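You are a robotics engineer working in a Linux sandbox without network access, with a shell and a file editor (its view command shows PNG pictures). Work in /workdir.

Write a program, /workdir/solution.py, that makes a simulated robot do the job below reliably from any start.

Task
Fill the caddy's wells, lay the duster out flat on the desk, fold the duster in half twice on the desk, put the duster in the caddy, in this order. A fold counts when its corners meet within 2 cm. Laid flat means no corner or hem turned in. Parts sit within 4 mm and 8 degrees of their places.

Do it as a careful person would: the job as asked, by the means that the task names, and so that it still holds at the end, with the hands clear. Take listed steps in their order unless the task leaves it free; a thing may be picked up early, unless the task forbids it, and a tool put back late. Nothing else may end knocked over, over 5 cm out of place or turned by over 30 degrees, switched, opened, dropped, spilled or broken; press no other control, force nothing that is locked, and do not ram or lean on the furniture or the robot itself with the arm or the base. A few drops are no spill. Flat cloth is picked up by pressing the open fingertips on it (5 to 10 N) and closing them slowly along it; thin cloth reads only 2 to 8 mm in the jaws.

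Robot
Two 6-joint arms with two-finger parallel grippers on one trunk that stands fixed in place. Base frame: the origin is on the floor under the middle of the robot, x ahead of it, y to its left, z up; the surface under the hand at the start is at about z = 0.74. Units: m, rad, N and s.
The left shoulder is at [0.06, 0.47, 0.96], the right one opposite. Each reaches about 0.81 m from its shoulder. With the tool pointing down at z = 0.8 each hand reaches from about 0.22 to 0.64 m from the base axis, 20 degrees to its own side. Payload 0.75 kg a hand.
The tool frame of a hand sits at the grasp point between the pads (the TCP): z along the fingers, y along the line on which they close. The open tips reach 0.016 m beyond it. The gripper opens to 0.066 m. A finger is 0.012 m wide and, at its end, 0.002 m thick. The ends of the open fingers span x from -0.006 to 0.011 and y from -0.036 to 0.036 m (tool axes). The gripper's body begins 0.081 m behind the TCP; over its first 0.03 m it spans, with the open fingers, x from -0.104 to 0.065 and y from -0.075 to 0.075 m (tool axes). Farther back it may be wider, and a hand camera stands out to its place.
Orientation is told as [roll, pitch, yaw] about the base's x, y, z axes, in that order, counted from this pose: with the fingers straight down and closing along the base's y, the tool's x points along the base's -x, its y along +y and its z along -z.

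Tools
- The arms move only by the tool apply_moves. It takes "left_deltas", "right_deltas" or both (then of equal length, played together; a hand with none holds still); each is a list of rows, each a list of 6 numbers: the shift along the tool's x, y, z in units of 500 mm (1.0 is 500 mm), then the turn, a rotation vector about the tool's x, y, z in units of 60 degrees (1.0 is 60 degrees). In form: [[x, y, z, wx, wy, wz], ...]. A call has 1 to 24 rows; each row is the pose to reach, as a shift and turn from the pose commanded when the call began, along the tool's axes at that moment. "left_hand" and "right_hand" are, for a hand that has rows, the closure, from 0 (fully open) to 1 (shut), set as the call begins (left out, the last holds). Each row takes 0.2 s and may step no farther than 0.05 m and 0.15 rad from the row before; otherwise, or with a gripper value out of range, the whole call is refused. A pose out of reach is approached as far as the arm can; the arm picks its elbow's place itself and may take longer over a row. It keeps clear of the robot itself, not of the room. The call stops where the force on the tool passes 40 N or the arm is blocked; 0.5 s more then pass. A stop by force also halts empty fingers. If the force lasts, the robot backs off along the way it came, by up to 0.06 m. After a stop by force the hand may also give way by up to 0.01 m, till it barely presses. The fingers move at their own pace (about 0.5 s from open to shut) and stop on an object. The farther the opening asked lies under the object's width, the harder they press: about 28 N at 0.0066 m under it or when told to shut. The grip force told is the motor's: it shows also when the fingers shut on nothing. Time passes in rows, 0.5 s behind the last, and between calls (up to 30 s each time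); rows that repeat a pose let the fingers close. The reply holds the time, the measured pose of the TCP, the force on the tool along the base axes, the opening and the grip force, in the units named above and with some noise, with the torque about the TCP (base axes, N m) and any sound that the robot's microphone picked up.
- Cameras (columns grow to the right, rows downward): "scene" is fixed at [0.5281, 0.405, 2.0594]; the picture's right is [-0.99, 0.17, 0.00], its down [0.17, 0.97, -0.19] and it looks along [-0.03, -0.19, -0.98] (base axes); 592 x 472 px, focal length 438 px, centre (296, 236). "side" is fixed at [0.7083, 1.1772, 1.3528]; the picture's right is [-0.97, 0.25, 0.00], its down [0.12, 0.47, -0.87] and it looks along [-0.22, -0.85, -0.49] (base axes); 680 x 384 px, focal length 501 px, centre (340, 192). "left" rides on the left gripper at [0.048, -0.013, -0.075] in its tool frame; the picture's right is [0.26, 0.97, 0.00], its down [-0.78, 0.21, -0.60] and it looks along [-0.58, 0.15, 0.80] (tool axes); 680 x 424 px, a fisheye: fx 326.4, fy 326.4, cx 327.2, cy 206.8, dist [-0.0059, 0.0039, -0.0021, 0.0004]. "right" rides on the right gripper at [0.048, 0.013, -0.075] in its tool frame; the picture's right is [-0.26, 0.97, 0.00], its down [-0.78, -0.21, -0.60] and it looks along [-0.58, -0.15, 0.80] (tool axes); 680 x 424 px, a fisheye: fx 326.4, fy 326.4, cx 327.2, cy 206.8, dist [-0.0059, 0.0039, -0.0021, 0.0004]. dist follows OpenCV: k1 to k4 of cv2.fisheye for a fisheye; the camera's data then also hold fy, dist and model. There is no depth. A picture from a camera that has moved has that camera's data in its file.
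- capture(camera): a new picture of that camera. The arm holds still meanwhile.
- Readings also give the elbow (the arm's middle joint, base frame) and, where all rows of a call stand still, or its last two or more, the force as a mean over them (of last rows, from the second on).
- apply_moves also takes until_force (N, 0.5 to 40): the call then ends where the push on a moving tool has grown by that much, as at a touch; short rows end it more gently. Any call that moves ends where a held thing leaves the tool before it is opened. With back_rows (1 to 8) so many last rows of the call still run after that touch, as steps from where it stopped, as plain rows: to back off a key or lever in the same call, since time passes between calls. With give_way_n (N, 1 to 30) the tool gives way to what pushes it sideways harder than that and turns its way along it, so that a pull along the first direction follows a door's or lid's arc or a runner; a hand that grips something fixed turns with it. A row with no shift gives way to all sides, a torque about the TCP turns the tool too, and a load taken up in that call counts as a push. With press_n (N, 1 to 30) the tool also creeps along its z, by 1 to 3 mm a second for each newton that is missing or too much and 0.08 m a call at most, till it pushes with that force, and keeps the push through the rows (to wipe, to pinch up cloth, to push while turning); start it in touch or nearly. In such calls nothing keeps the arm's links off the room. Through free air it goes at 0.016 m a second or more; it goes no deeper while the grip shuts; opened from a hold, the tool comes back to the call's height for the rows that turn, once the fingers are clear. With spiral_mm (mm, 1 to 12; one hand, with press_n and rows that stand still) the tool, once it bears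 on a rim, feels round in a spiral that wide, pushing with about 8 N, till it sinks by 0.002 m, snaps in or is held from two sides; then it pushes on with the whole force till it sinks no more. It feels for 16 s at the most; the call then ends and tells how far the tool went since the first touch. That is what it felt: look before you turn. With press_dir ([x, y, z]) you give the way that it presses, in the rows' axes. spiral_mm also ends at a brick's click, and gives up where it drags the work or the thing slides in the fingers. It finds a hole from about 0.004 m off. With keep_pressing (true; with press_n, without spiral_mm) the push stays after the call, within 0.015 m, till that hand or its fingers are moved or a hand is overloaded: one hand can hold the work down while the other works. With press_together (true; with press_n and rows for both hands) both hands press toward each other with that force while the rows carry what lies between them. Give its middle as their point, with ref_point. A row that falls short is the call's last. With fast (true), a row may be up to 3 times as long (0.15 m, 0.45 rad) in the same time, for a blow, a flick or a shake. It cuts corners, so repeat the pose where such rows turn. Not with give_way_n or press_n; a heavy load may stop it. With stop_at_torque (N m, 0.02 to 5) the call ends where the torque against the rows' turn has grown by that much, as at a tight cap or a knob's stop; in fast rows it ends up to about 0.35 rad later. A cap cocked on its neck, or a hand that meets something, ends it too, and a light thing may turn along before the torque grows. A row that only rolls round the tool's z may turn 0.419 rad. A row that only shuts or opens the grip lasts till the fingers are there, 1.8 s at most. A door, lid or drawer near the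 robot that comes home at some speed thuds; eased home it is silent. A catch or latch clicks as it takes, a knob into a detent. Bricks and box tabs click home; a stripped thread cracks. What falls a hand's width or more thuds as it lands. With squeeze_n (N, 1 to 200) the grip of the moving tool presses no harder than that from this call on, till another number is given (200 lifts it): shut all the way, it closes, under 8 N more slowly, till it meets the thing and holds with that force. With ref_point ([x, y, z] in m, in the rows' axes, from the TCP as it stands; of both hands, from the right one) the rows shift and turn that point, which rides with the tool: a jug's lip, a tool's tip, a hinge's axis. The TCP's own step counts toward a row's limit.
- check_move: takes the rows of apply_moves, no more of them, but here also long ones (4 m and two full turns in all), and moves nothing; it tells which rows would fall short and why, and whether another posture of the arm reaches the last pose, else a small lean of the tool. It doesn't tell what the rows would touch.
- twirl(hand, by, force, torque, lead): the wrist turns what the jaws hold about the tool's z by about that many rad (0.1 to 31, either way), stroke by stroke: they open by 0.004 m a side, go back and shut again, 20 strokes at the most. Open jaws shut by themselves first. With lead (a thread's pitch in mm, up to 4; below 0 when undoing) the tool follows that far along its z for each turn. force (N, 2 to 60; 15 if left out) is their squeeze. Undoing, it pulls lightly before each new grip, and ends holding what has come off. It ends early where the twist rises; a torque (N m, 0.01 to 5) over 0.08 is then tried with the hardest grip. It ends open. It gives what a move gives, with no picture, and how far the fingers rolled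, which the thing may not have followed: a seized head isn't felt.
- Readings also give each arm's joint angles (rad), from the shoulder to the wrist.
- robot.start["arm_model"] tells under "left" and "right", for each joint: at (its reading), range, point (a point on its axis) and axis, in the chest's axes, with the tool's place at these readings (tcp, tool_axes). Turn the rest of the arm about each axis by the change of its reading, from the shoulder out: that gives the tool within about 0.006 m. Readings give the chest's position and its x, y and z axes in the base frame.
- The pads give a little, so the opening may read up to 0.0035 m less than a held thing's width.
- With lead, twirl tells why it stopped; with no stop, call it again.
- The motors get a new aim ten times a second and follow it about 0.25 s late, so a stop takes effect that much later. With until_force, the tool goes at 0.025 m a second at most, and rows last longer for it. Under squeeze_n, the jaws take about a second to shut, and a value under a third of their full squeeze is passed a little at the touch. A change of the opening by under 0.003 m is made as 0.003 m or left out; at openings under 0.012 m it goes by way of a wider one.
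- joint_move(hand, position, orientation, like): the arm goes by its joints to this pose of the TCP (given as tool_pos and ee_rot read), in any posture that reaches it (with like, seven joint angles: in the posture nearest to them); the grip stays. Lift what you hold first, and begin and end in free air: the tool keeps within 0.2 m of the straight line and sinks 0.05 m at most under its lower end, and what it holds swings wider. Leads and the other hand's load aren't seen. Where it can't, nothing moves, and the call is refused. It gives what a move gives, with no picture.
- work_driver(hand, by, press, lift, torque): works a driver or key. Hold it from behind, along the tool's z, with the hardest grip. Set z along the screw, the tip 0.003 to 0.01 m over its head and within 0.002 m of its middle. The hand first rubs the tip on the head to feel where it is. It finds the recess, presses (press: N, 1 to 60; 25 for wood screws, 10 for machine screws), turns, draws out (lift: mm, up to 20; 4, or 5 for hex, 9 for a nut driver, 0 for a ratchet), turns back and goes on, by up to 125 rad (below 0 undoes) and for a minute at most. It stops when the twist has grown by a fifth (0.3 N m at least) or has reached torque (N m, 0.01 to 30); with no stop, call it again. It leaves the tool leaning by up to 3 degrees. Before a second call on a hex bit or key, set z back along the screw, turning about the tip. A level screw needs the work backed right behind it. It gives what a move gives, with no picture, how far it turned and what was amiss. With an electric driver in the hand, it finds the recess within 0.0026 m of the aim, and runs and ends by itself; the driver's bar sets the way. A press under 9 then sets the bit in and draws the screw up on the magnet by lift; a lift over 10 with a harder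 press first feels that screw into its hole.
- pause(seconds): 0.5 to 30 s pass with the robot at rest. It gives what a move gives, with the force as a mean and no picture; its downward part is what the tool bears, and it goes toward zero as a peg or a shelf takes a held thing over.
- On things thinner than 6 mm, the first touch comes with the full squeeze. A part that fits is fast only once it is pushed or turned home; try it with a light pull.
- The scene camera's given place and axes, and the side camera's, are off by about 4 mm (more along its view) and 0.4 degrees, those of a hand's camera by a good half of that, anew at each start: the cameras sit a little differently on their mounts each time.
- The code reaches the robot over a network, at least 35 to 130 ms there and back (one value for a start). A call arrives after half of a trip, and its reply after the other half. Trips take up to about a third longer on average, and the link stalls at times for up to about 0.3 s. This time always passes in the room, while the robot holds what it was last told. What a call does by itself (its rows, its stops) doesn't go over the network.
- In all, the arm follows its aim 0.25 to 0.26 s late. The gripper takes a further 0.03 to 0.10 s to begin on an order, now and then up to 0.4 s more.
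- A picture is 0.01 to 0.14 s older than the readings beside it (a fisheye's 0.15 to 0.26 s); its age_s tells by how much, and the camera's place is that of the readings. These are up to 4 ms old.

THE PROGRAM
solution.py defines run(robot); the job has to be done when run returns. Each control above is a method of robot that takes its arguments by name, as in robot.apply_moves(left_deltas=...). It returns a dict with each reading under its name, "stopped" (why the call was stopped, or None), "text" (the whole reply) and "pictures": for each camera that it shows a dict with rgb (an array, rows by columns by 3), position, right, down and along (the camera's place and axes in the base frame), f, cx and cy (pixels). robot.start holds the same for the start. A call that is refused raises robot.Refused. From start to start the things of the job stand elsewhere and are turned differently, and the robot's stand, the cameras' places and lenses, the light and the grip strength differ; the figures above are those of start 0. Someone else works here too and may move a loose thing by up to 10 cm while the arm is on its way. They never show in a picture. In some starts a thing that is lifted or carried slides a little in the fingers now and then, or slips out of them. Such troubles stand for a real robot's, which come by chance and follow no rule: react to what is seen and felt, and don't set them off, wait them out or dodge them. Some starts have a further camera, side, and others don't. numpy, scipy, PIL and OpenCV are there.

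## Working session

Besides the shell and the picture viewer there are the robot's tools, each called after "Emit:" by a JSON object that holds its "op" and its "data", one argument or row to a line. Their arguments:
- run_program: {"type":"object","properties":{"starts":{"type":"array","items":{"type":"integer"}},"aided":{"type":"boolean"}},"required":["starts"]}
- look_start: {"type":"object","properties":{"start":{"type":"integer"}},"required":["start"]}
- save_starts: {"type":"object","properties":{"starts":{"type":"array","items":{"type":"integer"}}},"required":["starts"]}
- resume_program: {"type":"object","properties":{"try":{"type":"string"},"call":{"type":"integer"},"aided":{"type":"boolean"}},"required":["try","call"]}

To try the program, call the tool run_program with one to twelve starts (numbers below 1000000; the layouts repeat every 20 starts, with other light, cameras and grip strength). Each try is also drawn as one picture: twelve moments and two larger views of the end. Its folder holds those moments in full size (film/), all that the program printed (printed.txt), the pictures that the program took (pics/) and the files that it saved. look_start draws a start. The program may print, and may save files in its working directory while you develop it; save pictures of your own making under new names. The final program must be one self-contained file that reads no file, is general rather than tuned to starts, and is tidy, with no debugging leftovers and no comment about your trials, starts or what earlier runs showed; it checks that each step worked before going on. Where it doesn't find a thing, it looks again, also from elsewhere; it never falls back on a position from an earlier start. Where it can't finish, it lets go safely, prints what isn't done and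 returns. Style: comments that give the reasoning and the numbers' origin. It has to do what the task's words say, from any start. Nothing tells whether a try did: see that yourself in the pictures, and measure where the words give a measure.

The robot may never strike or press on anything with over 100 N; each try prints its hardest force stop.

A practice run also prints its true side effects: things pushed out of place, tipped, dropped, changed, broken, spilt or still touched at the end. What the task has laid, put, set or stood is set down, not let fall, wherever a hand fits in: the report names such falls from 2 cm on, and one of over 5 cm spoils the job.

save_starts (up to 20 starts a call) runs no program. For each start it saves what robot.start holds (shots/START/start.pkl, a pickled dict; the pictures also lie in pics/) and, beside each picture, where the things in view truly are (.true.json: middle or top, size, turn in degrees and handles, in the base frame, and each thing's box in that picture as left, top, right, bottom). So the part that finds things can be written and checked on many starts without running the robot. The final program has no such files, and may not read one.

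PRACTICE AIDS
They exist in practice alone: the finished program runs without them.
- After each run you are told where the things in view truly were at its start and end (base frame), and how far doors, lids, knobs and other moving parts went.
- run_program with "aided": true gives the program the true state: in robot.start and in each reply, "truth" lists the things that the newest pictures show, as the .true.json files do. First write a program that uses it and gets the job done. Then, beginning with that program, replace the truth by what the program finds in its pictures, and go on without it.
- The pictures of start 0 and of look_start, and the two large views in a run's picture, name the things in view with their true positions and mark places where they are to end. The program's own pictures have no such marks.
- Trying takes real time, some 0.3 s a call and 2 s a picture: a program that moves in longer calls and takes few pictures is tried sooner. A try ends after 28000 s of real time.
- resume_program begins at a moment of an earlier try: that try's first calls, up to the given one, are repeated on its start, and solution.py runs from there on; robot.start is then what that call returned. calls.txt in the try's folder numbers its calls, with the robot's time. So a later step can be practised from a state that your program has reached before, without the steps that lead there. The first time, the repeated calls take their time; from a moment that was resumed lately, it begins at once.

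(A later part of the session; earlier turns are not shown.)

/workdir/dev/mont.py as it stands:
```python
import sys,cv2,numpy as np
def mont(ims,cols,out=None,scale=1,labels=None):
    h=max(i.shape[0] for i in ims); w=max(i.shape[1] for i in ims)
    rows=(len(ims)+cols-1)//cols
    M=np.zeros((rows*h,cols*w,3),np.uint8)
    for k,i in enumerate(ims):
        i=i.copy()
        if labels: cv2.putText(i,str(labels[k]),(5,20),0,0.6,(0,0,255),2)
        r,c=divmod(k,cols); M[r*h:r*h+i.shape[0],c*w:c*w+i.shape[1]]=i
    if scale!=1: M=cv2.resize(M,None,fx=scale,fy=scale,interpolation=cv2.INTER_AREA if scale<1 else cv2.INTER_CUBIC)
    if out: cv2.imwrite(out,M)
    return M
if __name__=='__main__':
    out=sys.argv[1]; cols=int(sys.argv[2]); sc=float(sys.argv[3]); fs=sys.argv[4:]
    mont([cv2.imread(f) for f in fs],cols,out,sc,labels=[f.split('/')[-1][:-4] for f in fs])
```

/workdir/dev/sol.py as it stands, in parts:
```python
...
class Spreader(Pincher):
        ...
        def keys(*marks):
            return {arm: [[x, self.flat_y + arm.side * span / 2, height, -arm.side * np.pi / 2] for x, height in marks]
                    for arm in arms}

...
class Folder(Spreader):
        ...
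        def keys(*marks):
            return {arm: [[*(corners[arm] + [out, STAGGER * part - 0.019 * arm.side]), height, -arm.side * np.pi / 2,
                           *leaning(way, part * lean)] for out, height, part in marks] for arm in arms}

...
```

```bash
cd /workdir; cat t_pics.py 2>/dev/null || cat dev/t_pics.py; cat dev/t_calls.py; ls dev; python3 dev/t_calls.py 042_start386 718 738 2>&1 | cut -c1-200 | head -40
```

```text
import sys,pickle,cv2,numpy as np
sys.path.insert(0,'/workdir/dev')
from mont import mont
# t_pics.py COLS SCALE RUN:call,call ...
ims=[];labs=[]
for a in sys.argv[3:]:
    r,cs=a.split(':'); log=pickle.load(open(f'/workdir/runs/{r}/log.pkl','rb'))
    for c in map(int,cs.split(',')):
        while log[c][0]!='capture': c+=1
        p=log[c][2]['pictures'][log[c][1]['camera']]; ims.append(np.asarray(p['rgb'])[...,::-1].copy()); labs.append(f'{r[-3:]}:{c}')
mont(ims,int(sys.argv[1]),'/tmp/m.png',float(sys.argv[2]),labs)
import sys,pickle,numpy as np
log=pickle.load(open(f'/workdir/runs/{sys.argv[1]}/log.pkl','rb'))
for i in range(int(sys.argv[2]),int(sys.argv[3])+1):
    n,k,o=log[i]
    if 'left_tool_pos' not in o: print(i,n,k,o if 'refused' in o else ''); continue
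    s=' '.join('%s %s f%s w%.1f g%.0f'%(a[0],np.round(np.array(o[a+'_tool_pos'])*1000).astype(int).tolist(),np.round(o[a+'_force']).astype(int).tolist(),o[a+'_width']*1000,o[a+'_grip_force']) for a in ('left','right'))
    print(i,n[:7],{a:(len(b) if isinstance(b,list) else b if isinstance(b,str) else round(b,2)) for a,b in k.items() if a not in('position','orientation','like')},s,(o['stopped'] or '')[:70])
V1.pkl
a.png
b.png
build.py
cloth_lib.py
crop.py
crop2.py
e.py
ed.py
exp1.py
exp10.py
exp11.py
exp12.py
exp13.py
exp14.py
exp16.py
exp17.py
exp18.py
exp19.py
exp2.py
exp3.py
exp4.py
exp5.py
exp6.py
exp7.py
exp8.py
exp9.py
fake.py
fit0.py
fit1.py
fit2.py
flat.pkl
gap0.py
insp.pkl
item_crops.py
kin0.py
last.py
layouts.py
lib15.py
logger.py
mkres.py
mont.py
old_75.txt
parked.pkl
plot_lay.py
probe_lib.py
replay.py
rerun.py
res.py
res_old.py
showlog.py
sol.py
solution_033.py
src_019
src_027
src_029
src_030
src_031
src_032
src_033
src_042
state_020_start197.py
state_031_start334.py
t_calls.py
t_chain.py
t_chain2.py
t_coll.py
t_colours.py
t_drag.py
t_dry.py
t_dry2.py
t_dry3.py
t_dry4.py
t_dry5.py
t_dry6.py
t_dry7.py
t_dry8.py
t_ev.py
t_f2.py
t_f3.py
t_f4.py
t_findc.py
t_fit.py
t_flat.py
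t_fold.py
t_fold2.py
t_gap.py
t_heaps.py
t_ins.py
t_ins2.py
t_ins3.py
t_ins4.py
t_insp.py
t_jumps.py
t_outline.py
t_park.py
t_peek.py
t_pics.py
t_pinch.py
t_plan.py
t_pleat.py
t_press.py
t_profile.py
t_pum.py
t_scene.py
t_seq.py
t_shift.py
t_short.py
t_snap.py
t_spot.py
t_spot2.py
t_stack.py
t_stow.py
t_stow2.py
t_stow3.py
t_top.py
t_v1.py
t_why.py
t_why2.py
t_why3.py
t_why4.py
t_yel.py
trace.py
truth.py
vis0.py
whole.py
zoom.py
718 capture {'camera': 'left'} 
719 apply_m {'right_deltas': 3, 'left_deltas': 3} l [311, 258, 778] f[-5, 6, 4] w29.9 g0 r [326, -13, 782] f[-7, -12, 4] w28.4 g0 
720 apply_m {'right_deltas': 5, 'left_deltas': 5} l [310, 258, 759] f[1, -3, 5] w29.9 g0 r [327, -11, 760] f[-4, -6, 4] w28.4 g0 
721 apply_m {'right_deltas': 2, 'left_deltas': 2} l [311, 258, 758] f[-1, -1, 13] w29.9 g0 r [328, -10, 757] f[-6, -8, 13] w28.6 g1 
722 apply_m {'squeeze_n': 60, 'right_deltas': 3, 'right_hand': 1.0, 'left_deltas': 3, 'left_hand': 1.0} l [311, 258, 758] f[-2, -2, 17] w7.7 g30 r [330, -9, 757] f[-3, -4, 11] w2.5 g29 
723 apply_m {'left_deltas': 21, 'right_deltas': 21} l [312, 264, 1085] f[10, -8, 5] w2.5 g30 r [309, -14, 1090] f[-2, -3, -7] w2.5 g30 
724 apply_m {'left_deltas': 20, 'right_deltas': 20} l [457, 268, 854] f[11, -6, -4] w2.5 g30 r [454, -4, 857] f[12, 17, -3] w2.3 g30 
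725 capture {'camera': 'left'} 
726 capture {'camera': 'right'} 
727 apply_m {'left_deltas': 6, 'right_deltas': 6} l [404, 253, 833] f[9, -7, -5] w2.5 g30 r [422, -17, 838] f[6, 8, -5] w2.3 g30 
728 capture {'camera': 'left'} 
729 capture {'camera': 'right'} 
730 apply_m {'left_deltas': 9, 'right_deltas': 9} l [340, 254, 766] f[1, -2, 6] w2.5 g30 r [361, -17, 769] f[1, 3, 4] w2.3 g30 
731 apply_m {'left_deltas': 1, 'left_hand': 0.66, 'right_deltas': 1, 'right_hand': 0.66} l [340, 256, 765] f[1, 0, 3] w22.5 g0 r [361, -17, 768] f[-1, 0, 0] w22.3 g0 
732 apply_m {'left_deltas': 5, 'right_deltas': 5} l [315, 257, 848] f[-1, 1, -8] w22.5 g0 r [333, -20, 848] f[0, 0, -7] w22.3 g0 
733 apply_m {'left_deltas': 4} l [315, 258, 998] f[1, 0, -7] w22.5 g0 r [331, -19, 849] f[0, 0, -7] w22.3 g0 
734 joint_m {'hand': 'left'} l [133, 234, 1078] f[1, -2, -6] w22.5 g0 r [332, -19, 850] f[1, 1, -5] w22.3 g0 
735 apply_m {'right_deltas': 4} l [131, 234, 1079] f[-1, -2, -5] w22.5 g0 r [332, -22, 1003] f[0, 0, -6] w22.3 g0 
736 joint_m {'hand': 'right'} l [131, 233, 1080] f[0, -2, -3] w22.5 g0 r [131, -231, 1085] f[3, 9, 4] w22.3 g0 
737 capture {'camera': 'scene'} 
738 apply_m {'left_deltas': 1, 'left_hand': 1.0} l [131, 233, 1080] f[1, -2, -4] w0.0 g23 r [130, -232, 1085] f[3, 8, 4] w22.3 g0 
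```

```bash
cd /workdir; cat src/70_pinch.py
```

```text
# ---------------------------------------------------------------------------------------------
# Holding cloth. A hand's state is told as a key: its fingertips' x, y and height over the desk,
# its yaw, and the level rotation vector by which it is swung from hanging straight down.
# ---------------------------------------------------------------------------------------------
TIP = np.array([0.0025, 0, TIP_LENGTH])     # the middle of the fingers' ends, which are 17 mm long
INSET = 0.015                               # a pinch's middle is this far from a corner
LEANS = sorted(np.arange(-0.5, 0.76, 0.05), key=abs)    # beyond these the hand's body meets the desk
HOVER = pose(-UP * 0.07)                    # from here a hand's camera sees the hem sharply


def hand_at(key):
    axes = turn([*key[4:], 0]) @ tool_axes(key[3])
    return pose(key[:3] + UP * (DESK_Z + 0.0085 * abs(axes[2, 0])) - axes @ TIP, axes)


def key_of(hand):
    swing = unit(np.cross(hand[:3, 2], UP)) * np.arccos(np.clip(-hand[2, 2], -1, 1))
    tip = carry(hand, TIP) - UP * (DESK_Z + 0.0085 * abs(hand[2, 0]))
    return np.r_[tip, heading(-turn(-swing) @ hand[:3, 0]), swing[:2]]


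class Pinch:
    """A way to set the open fingers on cloth. As they close, it buckles up between the pads."""

    def __init__(self, middle, inward, opening, step, mark):
        self.middle, self.inward, self.opening = middle, inward, opening
        self.inner, self.outer = (middle + side * inward * opening / 2 for side in (1, -1))
        self.roll = np.arcsin(step / opening)   # the inner finger stands higher by step
        self.mark = mark                    # where the hand's camera is to find the outline
        self.shift = np.zeros(2)            # from the scene camera's cloth to the hand camera's
        self.arm = self.yaw = self.lean = None

    @classmethod
    def at_edge(cls, edge, inward, depth, layers=1, mark=None):
        """One finger bears on the cloth, so deep from its edge, and draws all layers against the
        other, which stands on the desk 11 mm beside it."""
        return cls(edge + inward * (depth - 0.011) / 2, inward, depth + 0.011, 0.001 + layers * 0.0028,
                   edge + 0.008 * inward if mark is None else mark)

    @classmethod
    def ridge(cls, middle, across, mark):
        """Both fingers bear on the cloth. At this opening they raise only the top layer."""
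        return cls(middle, across, 0.042, 0, mark)

    def by(self, arm, yaw, lean):
        pinch = copy.copy(self)
        pinch.arm, pinch.yaw, pinch.lean = arm, yaw, lean
        return pinch

    def hand(self, height):
        axes = turn(np.r_[-left_of(self.inward), 0] * self.roll) @ tool_axes(self.yaw, self.lean)
        return hand_at(np.r_[self.middle + self.shift, height, key_of(pose((0, 0, 0), axes))[3:]])

    def view(self):
        """The hand's pose for a look at the mark. Its camera sees nothing that lies behind it."""
        ahead = toward(self.yaw)
        return shifted(self.hand(0) @ HOVER, np.r_[ahead * min((self.mark - self.middle) @ ahead, 0), 0])

    def in_reach(self, spare=0.0):
        out = np.r_[spare * unit(self.middle - self.arm.shoulder[:2]), 0]
        return self.arm.reaches(*(shifted(hand, out) for hand in (
            self.view(), self.hand(0.02), self.hand(0), self.hand(-0.025))))


class Pincher(Porter):
    doubted = None                          # where the duster lay when a hand's camera missed it

    def plan_pinch(self, arm, ways, ahead=None, solids=()):
        """The best (cost, Pinch) that this arm can make of the ways (cost, Pinch).
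        With ahead, the hand has to face that way."""
        best, solids = (np.inf, None), self.obstacles() + list(solids)
        for (extra, way), side in itertools.product(ways, (-1, 1)):
            yaw = heading(way.inward) + side * np.pi / 2
            if (ahead is not None and toward(yaw) @ ahead <= 0) or desk_margin(self.survey.desk, way.outer) < 0.006:
                continue
            for lean in LEANS:
                pinch = way.by(arm, yaw, lean)
                if pinch.in_reach() and pinch.in_reach(0.006):
                    hands = [pinch.view(), pinch.hand(0.02), pinch.hand(0)]
                    room = min(clearance(hand_points(opening), hands, solids) for opening in (pinch.opening, 0.01))
                    cost = extra + abs(lean) + 0.1 * arm.solve(hands[2])[5] ** 2 + max(0.025 - room, 0) * 40
                    if room > 0.008 and cost < best[0]:
                        best = cost, pinch
                    if room > 0.025:
                        break
        return best

    def plan_beside(self, arm, ways, mine, other):
        """When the other hand takes a corner too, this one faces it, and stays on its own side of
        the middle between the two."""
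        ahead = unit(other - mine)
        beyond = Solid(on_desk([*((mine + other + ahead) / 2), heading(ahead)]), (1, 1, 1))
        return self.plan_pinch(arm, ways, ahead, [beyond])

    def plan_corner(self, arm, tip, partner=None, best_way=None):
        """A corner can be taken from any side between its two hems' normals."""
        ways = []
        for angle in heading(tip.inward) + np.linspace(-np.pi / 4, np.pi / 4, 5):
            along = left_of(toward(angle))
            edge = tip.xy + along * (along @ tip.inward) * np.sqrt(2) * INSET
            cost = 0.5 * abs(wrap(angle - heading(tip.inward if best_way is None else best_way)))
            ways.append((cost, Pinch.at_edge(edge, toward(angle), 0.028)))
        return self.plan_pinch(arm, ways) if partner is None else self.plan_beside(arm, ways, tip.xy, partner.xy)

    def look_closely(self, arm, place, guess=(0, 0), reach=0.02, drawn=None):
        """How far the outline at a place is from where the scene camera saw it, as this hand has it."""
        shot = self.survey.shoot(arm)
        shot.hide(self.others())
        return shift_seen(shot, self.survey.desk, drawn or self.cloth.drawn, self.cloth.z, place, guess, reach)

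    def take(self, *pinches):
        """Pinch the cloth. Tells whether each hand holds it; if not, none does."""
        self.body.grip({pinch.arm: pinch.opening for pinch in pinches})
        for pinch in pinches:
            self.travel(pinch.arm, pinch.view(), len(pinches) == 1)
            shift = self.look_closely(pinch.arm, pinch.mark)
            if shift is None:
                # The duster may have been moved. If the scene camera denies that, it is believed.
                before, self.doubted = self.doubted, self.cloth.middle
                if before is None or norm(before - self.doubted) > 0.004:
                    return False
            else:
                pinch.shift = shift
            pinch.lean = next((pinch.lean + more for more in LEANS[:9]
                               if pinch.by(pinch.arm, pinch.yaw, pinch.lean + more).in_reach()), None)
            if pinch.lean is None:
                return False
        self.body.settle({pinch.arm: pinch.hand(0.024) for pinch in pinches}, 0.003, 2)
        # An arm yields by about 4.5 mm/N at 1 m from its shoulder. With its friction, the 5 to
        # 10 N that are needed read as 11 N.
        soft = {p.arm: 0.0045 * norm(p.middle - p.arm.shoulder[:2]) ** 2 for p in pinches}
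        for step in (0.008, 0.004):         # friction alone may stop a hand on its way down
            if not self.body.go({p.arm: p.hand(0.006 - 5 * soft[p.arm]) for p in pinches}, step=step, rest=1):
                break
        for _ in range(4):
            if any(abs(arm.force[2] - 11) > 2.5 for arm in soft):
                self.body.press({arm: np.clip((11 - arm.force[2]) * soft[arm], -0.006, 0.01) for arm in soft})
        self.put_down = lambda: self.give_up(soft)
        for _ in range(3):                  # the robot may stop the fingers as they rub on the desk
            if not self.body.grip({arm: 0 for arm in soft}, rows=3, squeeze_n=60) or max(
                    arm.width for arm in soft) < 0.015:
                break
            self.body.press({arm: np.clip((11 - arm.force[2]) * soft[arm], -0.006, 0.015) for arm in soft})
        if self.holding(soft):
            return True
        self.let_go(soft)
        return False

    @staticmethod
    def holding(arms):
        """One layer reads about 2.5 mm, shut empty fingers 0."""
        return all(0.0008 < arm.width < 0.025 for arm in arms)

    def cloth_ways(self, keys, starts, step):
        """The poses through keys for each arm, all reaching them together; a key may leave out the
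        swing. Where an arm is too short, its hand swings outward."""
        tracks = {}
        for arm in keys:
            track = np.vstack([key_of(starts[arm])] + [np.r_[key, 0, 0][:6] for key in keys[arm]])
            out = np.array([heading(key[:2] - arm.shoulder[:2]) for key in track])
            track[:, 3] = out + wrap(track[:, 3] - out)
            track[1:, 3] = np.clip(track[1:, 3], out[1:] - 2.7, out[1:] + 2.7)
            tracks[arm] = track
        steps = np.abs(np.diff(list(tracks.values()), axis=1))
        marks = np.r_[0, np.cumsum(np.maximum(norm(steps[..., :3]) / step, norm(steps[..., 3:]) / 0.12).max(0) + 1e-6)]
        rows, ways = np.linspace(0, marks[-1], int(marks[-1]) + 2)[1:], {}
        for arm, track in tracks.items():
            track = np.array([np.interp(rows, marks, column) for column in track.T]).T
            outward = np.array([[0, 0, 0, 0, *-left_of(unit(key[:2] - arm.shoulder[:2]))] for key in track])
            needs = [next((swing for swing in np.arange(0, 1.6, 0.04) if arm.reaches(hand_at(key + swing * out))), None)
                     for key, out in zip(track, outward)]
            if None in needs:
                return None
            needs = (np.array(needs) - 0.07 * np.abs(rows[:, None] - rows)).max(1)
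            ways[arm] = [hand_at(key) for key in track + needs[:, None] * outward]
            if any(arm.solve(hand) is None for hand in ways[arm]):
                return None
        return ways

    def lead(self, keys, step=0.025, rest=1):
        """Take held cloth through keys. Tells whether it got there with the cloth still held."""
        ways = self.cloth_ways(keys, {arm: arm.pose for arm in keys}, step)
        for _ in range(3 if ways else 0):
            stopped = self.body.follow(ways, rest=rest)
            if not stopped or "force" in stopped or not self.holding(keys):
                return not stopped and self.holding(keys)
            # The robot takes thin cloth that settles in the jaws for lost, and stops.
            row = np.argmin(sum(norm(np.array(way)[:, :3, 3] - arm.pose[:3, 3]) for arm, way in ways.items()))
            ways = {arm: way[row:] for arm, way in ways.items()}
        return False

    def let_go(self, arms, away=(0, 0), rise=0.04):
        """Open a little and rise, drawing away so that the pinched flap sinks outward."""
        self.body.grip({arm: min(arm.width + 0.026, FULL_OPENING) for arm in arms})
        keys = {arm: [key_of(arm.pose)[:4] + [*away, up, 0] for up in (rise, 0.09)] for arm in arms}
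        self.body.follow(self.cloth_ways(keys, {arm: arm.pose for arm in arms}, 0.02)
                         or {arm: line(arm.pose, arm.over(arm.pose, 0.85)) for arm in arms})

    def give_up(self, arms):
        """Bring down what is still held, clear of the caddy, and let it go."""
        holders = [arm for arm in arms if self.holding([arm])]
        for arm in arms:
            if arm not in holders:
                self.let_go([arm])
                self.park(arm)
        keys = {arm: key_of(arm.pose)[:4] for arm in holders}
        if any(key[2] > 0.03 or key[1] < self.flat_y - 0.2 for key in keys.values()):
            middle = np.mean([key[1] for key in keys.values()])
            for arm, (x, y, height, yaw) in keys.items():
                high = max(height, 0.3 * (y < self.flat_y - 0.2))
                y_end = self.flat_y + (y - middle if len(holders) > 1 else 0.1 * arm.side)
                keys[arm] = [[x, y, high, yaw], [0.53, y_end, high, yaw], [0.38, y_end, 0.012, yaw]]
            self.lead(keys)
        if holders:
            self.let_go(holders)
```

```bash
cd /workdir; cat > dev/t_f1.py <<'EOF'
# for each first fold in runs: the pictures of find_corner, truth before/after
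import sys,pickle,glob,re,numpy as np
out=[]
for d in sorted(glob.glob('/workdir/runs/%s_*'%sys.argv[1])):
    txt=open(d+'/printed.txt').read()
    log=pickle.load(open(d+'/log.pkl','rb'))
    for m in re.finditer(r'^(\d+) +\d+s F1 \((-?\d+),(-?\d+)\) \((-?\d+),(-?\d+)\)(.*)$',txt,re.M):
        c=int(m[1]); 
        caps=[i for i in range(c-22,c) if log[i][0]=='capture' and log[i][1]['camera']!='scene']
        caps=caps[-4:]
        fin=log[caps[-1]+1][2]; hang=log[caps[0]-1][2]
        print(d[-3:],c,m[2],m[3],'|',m[4],m[5],m[6],caps,'L',np.round(np.array(fin['left_tool_pos'])*1000).astype(int),'R',np.round(np.array(fin['right_tool_pos'])*1000).astype(int),'w %.1f %.1f'%(fin['left_width']*1000,fin['right_width']*1000))
EOF
python3 dev/t_f1.py 042; python3 - <<'EOF'
import pickle
log=pickle.load(open('/workdir/runs/042_start386/log.pkl','rb'))
print(log[729][2].keys()); print(log[729][2].get('truth'))
EOF
```

```text
380 397 12 8 | 1 8  6/6 [385, 386, 388, 389] L [345 264 767] R [347  -8 765] w 2.5 2.5
380 630 12 11 | 1 9  6/6 [618, 619, 621, 622] L [337 254 767] R [342 -20 761] w 2.5 2.5
380 824 5 3 | -4 9  5/2 [812, 813, 815, 816] L [340 262 766] R [338 -12 760] w 2.5 2.3
381 251 11 8 | -2 10  8/7 [239, 240, 242, 243] L [348 267 764] R [354 -15 763] w 2.7 2.7
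381 498 15 6 | -2 10  8/7 [486, 487, 489, 490] L [349 275 764] R [344  -4 764] w 2.7 2.5
382 299 9 5 | -1 7  6/6 [287, 288, 290, 291] L [352 263 766] R [347   5 767] w 2.6 2.6
382 506 0 11 | -16 13  3/6 [494, 495, 497, 498] L [348 251 767] R [352  -8 766] w 2.6 2.3
382 632 6 2 | -3 7  5/3 [620, 621, 623, 624] L [354 270 768] R [338  14 768] w 2.3 2.3
383 409 -6 8 | -10 9  4/4 [397, 398, 400, 401] L [347 256 765] R [350  -1 772] w 2.3 2.3
383 536 9 10 | -6 13  3/6 [524, 525, 527, 528] L [343 260 765] R [352  -2 774] w 2.3 2.7
384 263 7 7 | -18 13  3/3 [251, 252, 254, 255] L [356 258 757] R [372 -17 764] w 2.6 2.6
384 409 -4 -2 | -1 5  3/3 [397, 398, 400, 401] L [358 264 760] R [355  -1 765] w 2.6 2.6
384 628 14 8 | -3 6  3/5 [616, 617, 619, 620] L [337 256 760] R [357 -18 763] w 2.7 2.6
385 266 14 12 | -12 12  3/6 [254, 255, 257, 258] L [336 256 762] R [350  -4 772] w 2.2 2.2
386 246 14 9 | -5 14  4/7 [234, 235, 237, 238] L [326 270 764] R [332  -3 771] w 2.5 2.3
386 443 -3 4 | -20 13  3/3 [431, 432, 434, 435] L [346 255 764] R [356 -13 768] w 2.5 2.9
386 577 13 9 | -4 12  6/2 [565, 566, 568, 569] L [340 274 764] R [340   4 770] w 2.3 2.5
386 737 1 14 | -26 18  2/8 [725, 726, 728, 729] L [340 254 766] R [361 -17 769] w 2.5 2.3
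386 872 4 3 | -3 9  6/3 [860, 861, 863, 864] L [348 270 762] R [348  -4 770] w 2.3 2.3
387 272 13 1 | 2 8  6/3 [260, 261, 263, 264] L [348 268 766] R [351   8 773] w 2.6 2.6
387 426 5 7 | -8 11  3/3 [414, 415, 417, 418] L [349 256 766] R [357  -7 772] w 2.6 2.2
388 299 15 7 | 5 11  4/6 [287, 288, 290, 291] L [348 272 762] R [356  -9 765] w 2.3 1.7
388 528 -2 8 | -8 7  3/3 [516, 517, 519, 520] L [355 276 764] R [351  -9 765] w 2.3 2.3
388 779 6 6 | -8 6  2/3 [767, 768, 770, 771] L [348 269 763] R [347 -14 762] w 2.6 2.3
388 992 5 6 | -4 11  3/3 [980, 981, 983, 984] L [358 266 760] R [360 -12 766] w 2.3 2.3
389 344 9 5 | -4 7  7/6 [332, 333, 335, 336] L [360 275 765] R [351   8 770] w 2.6 2.6
390 332 6 5 | -3 10  3/7 [320, 321, 323, 324] L [347 261 765] R [346  -2 764] w 2.7 2.3
391 249 3 3 | -4 8  5/7 [237, 238, 240, 241] L [354 278 769] R [341 -10 770] w 2.5 2.3
391 685 7 6 | -20 15  3/3 [673, 674, 676, 677] L [367 272 768] R [367 -16 768] w 2.5 2.3
391 812 10 4 | -1 6  6/5 [800, 801, 803, 804] L [363 286 769] R [344  -4 767] w 2.5 2.6
391 1072 4 2 | -7 9  4/4 [1060, 1061, 1063, 1064] L [367 278 768] R [355 -10 768] w 2.3 2.3
391 1269 9 4 | 2 9  6/7 [1257, 1258, 1260, 1261] L [358 282 769] R [344  -7 768] w 2.5 2.5
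391 1541 13 7 | -9 16  3/7 [1529, 1530, 1532, 1533] L [362 269 769] R [352 -17 768] w 2.6 2.3
391 1799 6 7 | -4 10  3/3 [1787, 1788, 1790, 1791] L [365 288 768] R [345  -4 768] w 2.3 2.5
dict_keys(['stopped', 'text', 'taken', 'truth', 'pictures'])
[{'name': 'caddy', 'centre': [0.562, -0.42, 0.76], 'size': [0.25, 0.276, 0.04], 'yaw': -62.0, 'tilt': 0, 'foot_top_z': [0.74, 0.78]}, {'name': 'polish bottle', 'centre': [0.609, -0.289, 0.802], 'size': [0.038, 0.038, 0.114], 'yaw': -179.0, 'tilt': 0, 'foot_top_z': [0.745, 0.859]}, {'name': 'pot brush', 'centre': [0.64, -0.348, 0.781], 'size': [0.05, 0.05, 0.073], 'yaw': 93.0, 'tilt': 0, 'foot_top_z': [0.745, 0.818]}, {'name': 'pumice block', 'centre': [0.672, -0.408, 0.78], 'size': [0.026, 0.046, 0.07], 'yaw': 118.0, 'tilt': 0, 'foot_top_z': [0.745, 0.815]}, {'name': 'dry sponge', 'centre': [0.699, -0.459, 0.787], 'size': [0.03, 0.055, 0.085], 'yaw': -62.0, 'tilt': 0, 'foot_top_z': [0.745, 0.83]}, {'name': 'duster', 'centre': [0.44, 0.115, 0.759], 'corners': [[0.344, 0.266, 0.743], [0.367, -0.051, 0.747], [0.522, -0.041, 0.749], [0.503, 0.277, 0.744]], 'top_z': 0.843, 'own_corners': [[0.367, -0.051, 0.747], [0.344, 0.266, 0.743], [0.409, 0.278, 0.821], [0.419, -0.026, 0.843]], 'lies_open': 0.52}, {'name': 'desk', 'top': [0.599, -0.01, 0.74], 'size': [1.18, 0.68], 'yaw': 90.0}, {'name': 'caddy', 'top': [0.532, -0.436, 0.745], 'size': [0.238, 0.196], 'yaw': -62.0}]
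```

```bash
cd /workdir; cat > dev/t_f1.py <<'EOF'
import sys,pickle,glob,re,numpy as np
def K(e):
    t=e[2].get('truth')
    if not t: return None
    for x in t:
        if x['name']=='duster': return np.array(x['own_corners'])*1000
def f(v): return '(%s)'%','.join('%4d'%round(x) for x in v)
for d in sorted(glob.glob('/workdir/runs/%s_*'%sys.argv[1])):
    txt=open(d+'/printed.txt').read()
    log=pickle.load(open(d+'/log.pkl','rb'))
    for m in re.finditer(r'^(\d+) +\d+s F1 \((-?\d+),(-?\d+)\) \((-?\d+),(-?\d+)\)(.*)$',txt,re.M):
        c=int(m[1]); 
        caps=[i for i in range(c-22,c) if log[i][0]=='capture' and log[i][1]['camera']!='scene']
        caps=caps[-4:]; n=caps[-1]
        k=K(log[n]); o=np.argsort(k[:,2]); bot=o[:2][np.argsort(-k[o[:2],1])]; top=o[2:][np.argsort(-k[o[2:],1])]
        ks=[K(log[i]) for i in (caps[1],n,n+1,n+2,n+3,c)]
        s=''
        for j,a in enumerate(('left','right')):
            p=lambda i: np.array(log[i][2][a+'_tool_pos'])*1000
            s+=' || b'+f(ks[1][bot[j],:2])+' bmove'+f((ks[5]-ks[1])[bot[j],:2])+' tab'+f(ks[1][top[j]]-p(n-2))+' fin'+f(p(n+1)[:2]-ks[1][bot[j],:2])
            s+=' '+' '.join(f((ks[q][top[j]]-ks[q][bot[j]])[:2]) if ks[q] is not None else '-' for q in (2,5))
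        print(d[-3:],m[6][:5],s)
EOF
python3 dev/t_f1.py 042
```

```text
380  6/6  || b( 342, 281) bmove( -17,   3) tab(   1,  19,  -7) fin(   3, -17) (  13,   7) (  12,   8) || b( 344, -31) bmove(  -1,   1) tab(   3, -16, -11) fin(   3,  22) (   7,   8) (   1,   8)
380  6/6  || b( 334, 268) bmove( -18,   3) tab(   3,  23, -14) fin(   3, -14) (  12,  14) (  12,  11) || b( 338, -42) bmove(  -8,  -2) tab(  -1, -12,  -3) fin(   4,  22) (   3,  14) (   1,   9)
380  5/2  || b( 341, 281) bmove( -15,   2) tab(   2,  16, -12) fin(  -1, -20) (   9,   0) (   5,   3) || b( 336, -31) bmove(   1,  -1) tab(   0, -14,  -5) fin(   2,  20) (   1,   8) (  -4,   9)
381  8/7  || b( 352, 273) bmove( -17,   2) tab(   3,  16,  -8) fin(  -4,  -6) (  13,   9) (  11,   8) || b( 360, -39) bmove(   1,   0) tab(   8, -16, -10) fin(  -6,  24) (   4,  13) (  -2,  10)
381  8/7  || b( 351, 286) bmove( -18,   2) tab(   2,  14,  -4) fin(  -2, -11) (  15,   2) (  15,   6) || b( 349, -26) bmove(   1,  -1) tab(   8, -16, -10) fin(  -5,  22) (   4,  11) (  -2,  10)
382  6/6  || b( 353, 281) bmove( -19,   3) tab(   2,  19,  -7) fin(  -1, -18) (  10,   6) (   9,   5) || b( 358, -35) bmove(   0,   2) tab(   8, -32, -14) fin( -11,  40) (   3,   7) (  -1,   7)
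382  3/6  || b( 350, 265) bmove(  -1,   1) tab(   4,  20, -13) fin(  -2, -14) (   6,  10) (   0,  11) || b( 366, -49) bmove( -11,   0) tab(   1, -19,   3) fin( -14,  42) ( -10,  20) ( -16,  13)
382  5/3  || b( 355, 291) bmove( -19,   3) tab(   1,  17,  -5) fin(   0, -20) (  13,   0) (   6,   2) || b( 348, -25) bmove(   2,   1) tab(  10, -31, -15) fin( -10,  39) (   5,   7) (  -3,   7)
383  4/4  || b( 359, 274) bmove(  -5,   0) tab(   2,  23,  -6) fin( -12, -18) (  -1,   7) (  -6,   8) || b( 356, -41) bmove(   1,   1) tab(   2, -23,  -6) fin(  -6,  40) (  -2,  13) ( -10,   9)
383  3/6  || b( 352, 274) bmove( -20,   3) tab(   3,  22,  -8) fin(  -9, -14) (  11,  10) (   9,  10) || b( 357, -41) bmove(   2,   1) tab(   6, -20, -15) fin(  -5,  39) (   3,  15) (  -6,  13)
384  3/3  || b( 368, 279) bmove( -29,   2) tab(   4,  30, -18) fin( -12, -21) (  18,   9) (   7,   7) || b( 372, -34) bmove(   2,   1) tab(   2,  -4,  -8) fin(   0,  17) (   2,  15) ( -18,  13)
384  3/3  || b( 373, 293) bmove( -14,   4) tab(   6,  28, -20) fin( -15, -29) (   6,   1) (  -4,  -2) || b( 351, -21) bmove(   0,   1) tab(   0, -13,  -5) fin(   4,  20) (   4,  10) (  -1,   5)
384  3/5  || b( 347, 275) bmove( -23,   4) tab(   5,  28,  -8) fin( -10, -19) (  15,  10) (  14,   8) || b( 356, -33) bmove(  -5,   0) tab(   2, -13,  -9) fin(   1,  15) (   1,   5) (  -3,   6)
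385  3/6  || b( 350, 274) bmove( -20,   5) tab(   6,  30,  -9) fin( -14, -18) (  15,  12) (  14,  12) || b( 350, -36) bmove(   2,   1) tab(  -3, -16,  -4) fin(   0,  32) (  -5,  13) ( -12,  12)
386  4/7  || b( 329, 280) bmove( -19,   3) tab(   3,  17,  -7) fin(  -3, -10) (  13,  10) (  14,   9) || b( 334, -32) bmove(   2,  -1) tab(   3,  -1,  -8) fin(  -2,  29) (   1,  27) (  -5,  14)
386  3/3  || b( 351, 269) bmove( -13,   2) tab(   1,  16,  -1) fin(  -5, -14) (  -2,   3) (  -3,   4) || b( 364, -44) bmove(   1,   0) tab(   6,  -6, -16) fin(  -8,  31) (   0,  24) ( -20,  13)
386  6/2  || b( 346, 285) bmove( -23,   5) tab(   1,  19,  -3) fin(  -6, -11) (  10,   8) (  13,   9) || b( 343, -28) bmove(   1,   0) tab(   5, -20, -12) fin(  -3,  32) (   3,  12) (  -4,  12)
386  2/8  || b( 344, 266) bmove(  -1,   0) tab(   5,  25, -12) fin(  -4, -12) (   7,  15) (   1,  14) || b( 367, -51) bmove(   2,   0) tab(  -3,  -9,   6) fin(  -6,  34) ( -10,  24) ( -26,  18)
386  6/3  || b( 357, 283) bmove( -22,   5) tab(   2,  17,  -5) fin(  -9, -13) (   4,   2) (   4,   3) || b( 350, -33) bmove(   0,   3) tab(   6, -20, -13) fin(  -2,  29) (   5,   7) (  -3,   9)
387  6/3  || b( 353, 284) bmove( -24,   3) tab(   2,  15,  -7) fin(  -4, -16) (  11,   0) (  13,   1) || b( 346, -30) bmove(   1,   0) tab(   0, -26, -15) fin(   5,  38) (   8,   8) (   2,   8)
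387  3/3  || b( 351, 268) bmove( -18,   2) tab(   2,  20,  -6) fin(  -2, -12) (   9,  11) (   5,   7) || b( 354, -44) bmove(   1,  -1) tab(  -6, -20,  -2) fin(   3,  37) (  -2,  12) (  -8,  11)
388  4/6  || b( 354, 279) bmove( -23,   5) tab(   4,  16,  -6) fin(  -6,  -7) (  16,   6) (  15,   7) || b( 349, -32) bmove(  -6,   0) tab(   7, -11, -15) fin(   6,  23) (  12,  12) (   5,  11)
388  3/3  || b( 362, 288) bmove(  -1,   0) tab(   5,  21, -11) fin(  -7, -12) (   4,   8) (  -2,   8) || b( 346, -29) bmove(   2,   4) tab(  -2, -11,  -6) fin(   5,  20) (   1,  10) (  -8,   7)
388  2/3  || b( 354, 283) bmove( -13,  -1) tab(   6,  19, -13) fin(  -6, -14) (  11,   2) (   6,   6) || b( 344, -30) bmove( -13,  -2) tab(  -4, -13,  -2) fin(   3,  16) (  -3,   4) (  -8,   6)
388  3/3  || b( 363, 277) bmove( -16,   0) tab(   2,  17,  -3) fin(  -5, -11) (   4,   5) (   5,   6) || b( 356, -37) bmove(   1,   0) tab(   0, -10, -11) fin(   4,  25) (   4,  16) (  -4,  11)
389  7/6  || b( 363, 284) bmove( -14,   1) tab(   4,  20, -10) fin(  -4,  -9) (  13,   9) (   9,   5) || b( 358, -32) bmove(   1,   0) tab(   3, -32, -17) fin(  -7,  40) (   1,   5) (  -4,   7)
390  3/7  || b( 351, 282) bmove( -16,   2) tab(   0,  21,  -8) fin(  -4, -21) (   6,   8) (   6,   5) || b( 353, -35) bmove(   1,   1) tab(   7, -18, -14) fin(  -7,  32) (   4,  15) (  -3,  10)
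391  5/7  || b( 339, 276) bmove( -12,   3) tab(  -1,   6,  -9) fin(  14,   2) (   6,   6) (   3,   3) || b( 339, -37) bmove(   0,  -1) tab(  -3, -12,  -5) fin(   2,  27) (  -1,  14) (  -4,   8)
391  3/3  || b( 350, 270) bmove( -12,   1) tab(   0,   0, -10) fin(  17,   2) (  10,   0) (   7,   6) || b( 364, -47) bmove(   3,   0) tab(  -8,  -7,   6) fin(   3,  31) ( -12,  25) ( -20,  15)
391  6/5  || b( 348, 285) bmove( -18,   4) tab(  -2,   4,  -3) fin(  15,   1) (   9,   3) (  10,   4) || b( 342, -28) bmove(   1,   0) tab(   1, -17, -12) fin(   2,  24) (   4,   6) (  -1,   6)
391  4/4  || b( 351, 277) bmove( -15,   1) tab(  -3,   2,   0) fin(  16,   1) (   3,   0) (   4,   2) || b( 351, -38) bmove(   2,  -1) tab(  -6, -10,   2) fin(   4,  28) (  -3,  17) (  -7,   9)
391  6/7  || b( 346, 282) bmove( -19,   2) tab(  -2,   4,  -4) fin(  12,   0) (  10,   3) (   9,   4) || b( 340, -34) bmove(  -1,   0) tab(   1, -17, -13) fin(   4,  27) (   6,   9) (   2,   9)
391  3/7  || b( 347, 269) bmove( -14,   1) tab(   1,   5, -12) fin(  15,   0) (  11,   3) (  13,   7) || b( 351, -44) bmove(   0,  -2) tab(  -4, -10,  -2) fin(   1,  27) (  -4,  18) (  -9,  16)
391  3/3  || b( 353, 284) bmove( -20,   3) tab(  -5,   5,   2) fin(  12,   4) (   5,   7) (   6,   7) || b( 341, -29) bmove(   3,  -1) tab(  -1, -14, -11) fin(   4,  25) (   3,  12) (  -4,  10)
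```

```bash
cd /workdir; cat > dev/t_f1b.py <<'EOF'
import sys,pickle,glob,re,numpy as np
def K(e):
    t=e[2].get('truth')
    if not t: return None
    for x in t:
        if x['name']=='duster': return np.array(x['own_corners'])*1000
def f(v): return '(%s)'%','.join('%4d'%round(x) for x in v)
for a in sys.argv[1:]:
    r,c=a.split(':'); c=int(c)
    log=pickle.load(open(f'/workdir/runs/{r}/log.pkl','rb'))
    for i in range(c-14,c):
        k=K(log[i]); o=log[i][2]
        print(i,log[i][0][:7],' '.join(f(x) for x in k) if k is not None else None,'|',*[f(np.array(o[a+'_tool_pos'])*1000)+f(o[a+'_force']) for a in ('left','right') if a+'_tool_pos' in o])
EOF
python3 dev/t_f1b.py 042_start380:397 042_start386:737 042_start384:263;  python3 dev/t_pics.py 4 0.7 042_start380:385,386,388,389 042_start386:725,726,728,729 042_start384:251,252,254,255
```

```text
383 apply_m ( 354, 287, 769) ( 311, 278,1079) ( 312, -32,1071) ( 317, -23, 758) | ( 313, 262,1089)(   9,  -6,   5) ( 312, -15,1088)(  11,  20,   8)
384 apply_m ( 342, 281, 743) ( 460, 282, 848) ( 460, -25, 837) ( 344, -31, 743) | ( 459, 263, 855)(  11,  -5,  -3) ( 457, -10, 851)(  13,  17,  -3)
385 capture ( 342, 281, 743) ( 460, 282, 848) ( 460, -25, 837) ( 344, -31, 743) |
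386 capture ( 342, 281, 743) ( 460, 282, 848) ( 460, -25, 837) ( 344, -31, 743) |
387 apply_m ( 342, 281, 743) ( 406, 288, 830) ( 410, -24, 819) ( 344, -31, 743) | ( 405, 269, 837)(   9,  -7,  -4) ( 407,  -8, 830)(   2,   2,   3)
388 capture ( 342, 281, 743) ( 406, 288, 830) ( 410, -24, 819) ( 344, -31, 743) |
389 capture ( 342, 281, 743) ( 406, 288, 830) ( 410, -24, 819) ( 344, -31, 743) |
390 apply_m ( 330, 281, 743) ( 343, 288, 759) ( 349, -23, 755) ( 342, -31, 743) | ( 345, 264, 767)(   3,   0,   6) ( 347,  -8, 765)(   2,   2,   5)
391 apply_m ( 329, 284, 742) ( 339, 293, 752) ( 344, -22, 751) ( 344, -31, 743) | ( 345, 264, 767)(  -1,  -1,   1) ( 346,  -8, 765)(   0,   1,   0)
392 apply_m ( 325, 284, 743) ( 337, 292, 752) ( 344, -22, 751) ( 343, -30, 743) | ( 314, 269, 849)(  -1,   2,  -8) ( 316,  -5, 850)(   0,  -1,  -5)
393 apply_m ( 325, 284, 743) ( 337, 292, 752) ( 344, -22, 751) ( 343, -30, 743) | ( 314, 274,1002)(   0,   1,  -6) ( 316,  -5, 853)(  -1,  -2,  -5)
394 joint_m ( 325, 284, 743) ( 337, 292, 752) ( 344, -22, 751) ( 343, -30, 743) | ( 131, 235,1082)(   0,   0,  -7) ( 316,  -4, 854)(   0,   1,  -5)
395 apply_m ( 325, 284, 743) ( 337, 292, 752) ( 344, -22, 751) ( 343, -30, 743) | ( 130, 234,1083)(   0,   0,  -6) ( 315,  -2,1001)(   0,   0,  -5)
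396 joint_m ( 325, 284, 743) ( 337, 292, 752) ( 344, -22, 751) ( 343, -30, 743) | ( 130, 234,1083)(   1,  -1,  -5) ( 125,-232,1080)(   4,   9,   4)
723 apply_m ( 301, -51, 786) ( 334, 263, 760) ( 310, 285,1072) ( 309, -23,1095) | ( 312, 264,1085)(  10,  -8,   5) ( 309, -14,1090)(  -2,  -3,  -7)
724 apply_m ( 367, -51, 747) ( 344, 266, 743) ( 460, 292, 842) ( 452, -14, 862) | ( 457, 268, 854)(  11,  -6,  -4) ( 454,  -4, 857)(  12,  17,  -3)
725 capture ( 367, -51, 747) ( 344, 266, 743) ( 460, 292, 842) ( 452, -14, 862) |
726 capture ( 367, -51, 747) ( 344, 266, 743) ( 460, 292, 842) ( 452, -14, 863) |
727 apply_m ( 367, -51, 747) ( 344, 266, 743) ( 409, 278, 821) ( 419, -26, 843) | ( 404, 253, 833)(   9,  -7,  -5) ( 422, -17, 838)(   6,   8,  -5)
728 capture ( 367, -51, 747) ( 344, 266, 743) ( 409, 278, 821) ( 419, -26, 843) |
729 capture ( 367, -51, 747) ( 344, 266, 743) ( 409, 278, 821) ( 419, -26, 843) |
730 apply_m ( 367, -51, 747) ( 342, 266, 742) ( 349, 281, 755) ( 357, -27, 773) | ( 340, 254, 766)(   1,  -2,   6) ( 361, -17, 769)(   1,   3,   4)
731 apply_m ( 370, -50, 746) ( 343, 267, 743) ( 344, 280, 748) ( 353, -29, 766) | ( 340, 256, 765)(   1,   0,   3) ( 361, -17, 768)(  -1,   0,   0)
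732 apply_m ( 369, -51, 745) ( 343, 266, 743) ( 344, 280, 748) ( 343, -33, 752) | ( 315, 257, 848)(  -1,   1,  -8) ( 333, -20, 848)(   0,   0,  -7)
733 apply_m ( 369, -51, 745) ( 343, 266, 743) ( 344, 280, 748) ( 343, -33, 752) | ( 315, 258, 998)(   1,   0,  -7) ( 331, -19, 849)(   0,   0,  -7)
734 joint_m ( 369, -51, 745) ( 343, 266, 743) ( 344, 280, 748) ( 343, -33, 752) | ( 133, 234,1078)(   1,  -2,  -6) ( 332, -19, 850)(   1,   1,  -5)
735 apply_m ( 369, -51, 745) ( 343, 266, 743) ( 344, 280, 748) ( 343, -33, 752) | ( 131, 234,1079)(  -1,  -2,  -5) ( 332, -22,1003)(   0,   0,  -6)
736 joint_m ( 369, -51, 745) ( 343, 266, 743) ( 344, 280, 748) ( 343, -33, 752) | ( 131, 233,1080)(   0,  -2,  -3) ( 131,-231,1085)(   3,   9,   4)
249 apply_m ( 361, 278, 782) ( 319, 283,1067) ( 310, -23,1077) ( 324, -30, 791) | ( 324, 258,1082)(   7,  -8,   4) ( 310, -18,1091)(   3,   7,  -2)
250 apply_m ( 368, 279, 743) ( 456, 284, 830) ( 458, -17, 846) ( 372, -34, 743) | ( 455, 257, 847)(  10,  -7,  -3) ( 456, -14, 856)(  13,  17,  -2)
251 capture ( 368, 279, 743) ( 456, 284, 830) ( 458, -17, 846) ( 372, -34, 743) |
252 capture ( 368, 279, 743) ( 456, 284, 830) ( 458, -17, 846) ( 372, -34, 743) |
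253 apply_m ( 368, 279, 743) ( 430, 283, 811) ( 434, -26, 825) ( 372, -34, 743) | ( 425, 254, 829)(   8,  -8,  -5) ( 432, -22, 834)(   0,  -2,   2)
254 capture ( 368, 279, 743) ( 430, 283, 811) ( 434, -26, 825) ( 372, -34, 743) |
255 capture ( 368, 279, 743) ( 429, 283, 811) ( 434, -26, 825) ( 372, -34, 743) |
256 apply_m ( 351, 281, 743) ( 369, 290, 745) ( 374, -19, 757) ( 372, -34, 743) | ( 356, 258, 757)(   1,  -1,   7) ( 372, -17, 764)(   2,   4,   3)
257 apply_m ( 348, 281, 743) ( 362, 287, 754) ( 369, -23, 752) ( 374, -34, 744) | ( 359, 257, 761)(   1,   1,  13) ( 372, -17, 764)(   0,  -1,   0)
258 apply_m ( 339, 281, 743) ( 346, 288, 748) ( 356, -20, 748) ( 374, -33, 743) | ( 342, 262, 848)(  -1,   0,  -8) ( 341, -15, 848)(  -2,  -2,  -6)
259 apply_m ( 339, 281, 743) ( 346, 288, 748) ( 356, -20, 748) ( 374, -33, 743) | ( 345, 268, 998)(   0,   0,  -6) ( 341, -14, 849)(  -2,  -1,  -7)
260 joint_m ( 339, 281, 743) ( 346, 288, 748) ( 356, -20, 748) ( 374, -33, 743) | ( 137, 227,1076)(   1,  -2,  -6) ( 342, -14, 850)(   0,   0,  -7)
261 apply_m ( 339, 281, 743) ( 346, 288, 748) ( 356, -20, 748) ( 374, -33, 743) | ( 136, 227,1076)(   2,  -1,  -6) ( 340, -15,1000)(  -1,  -1,  -6)
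262 joint_m ( 339, 281, 743) ( 346, 288, 748) ( 356, -20, 748) ( 374, -33, 743) | ( 135, 227,1077)(   1,  -2,  -4) ( 125,-234,1081)(   4,   9,   4)
```

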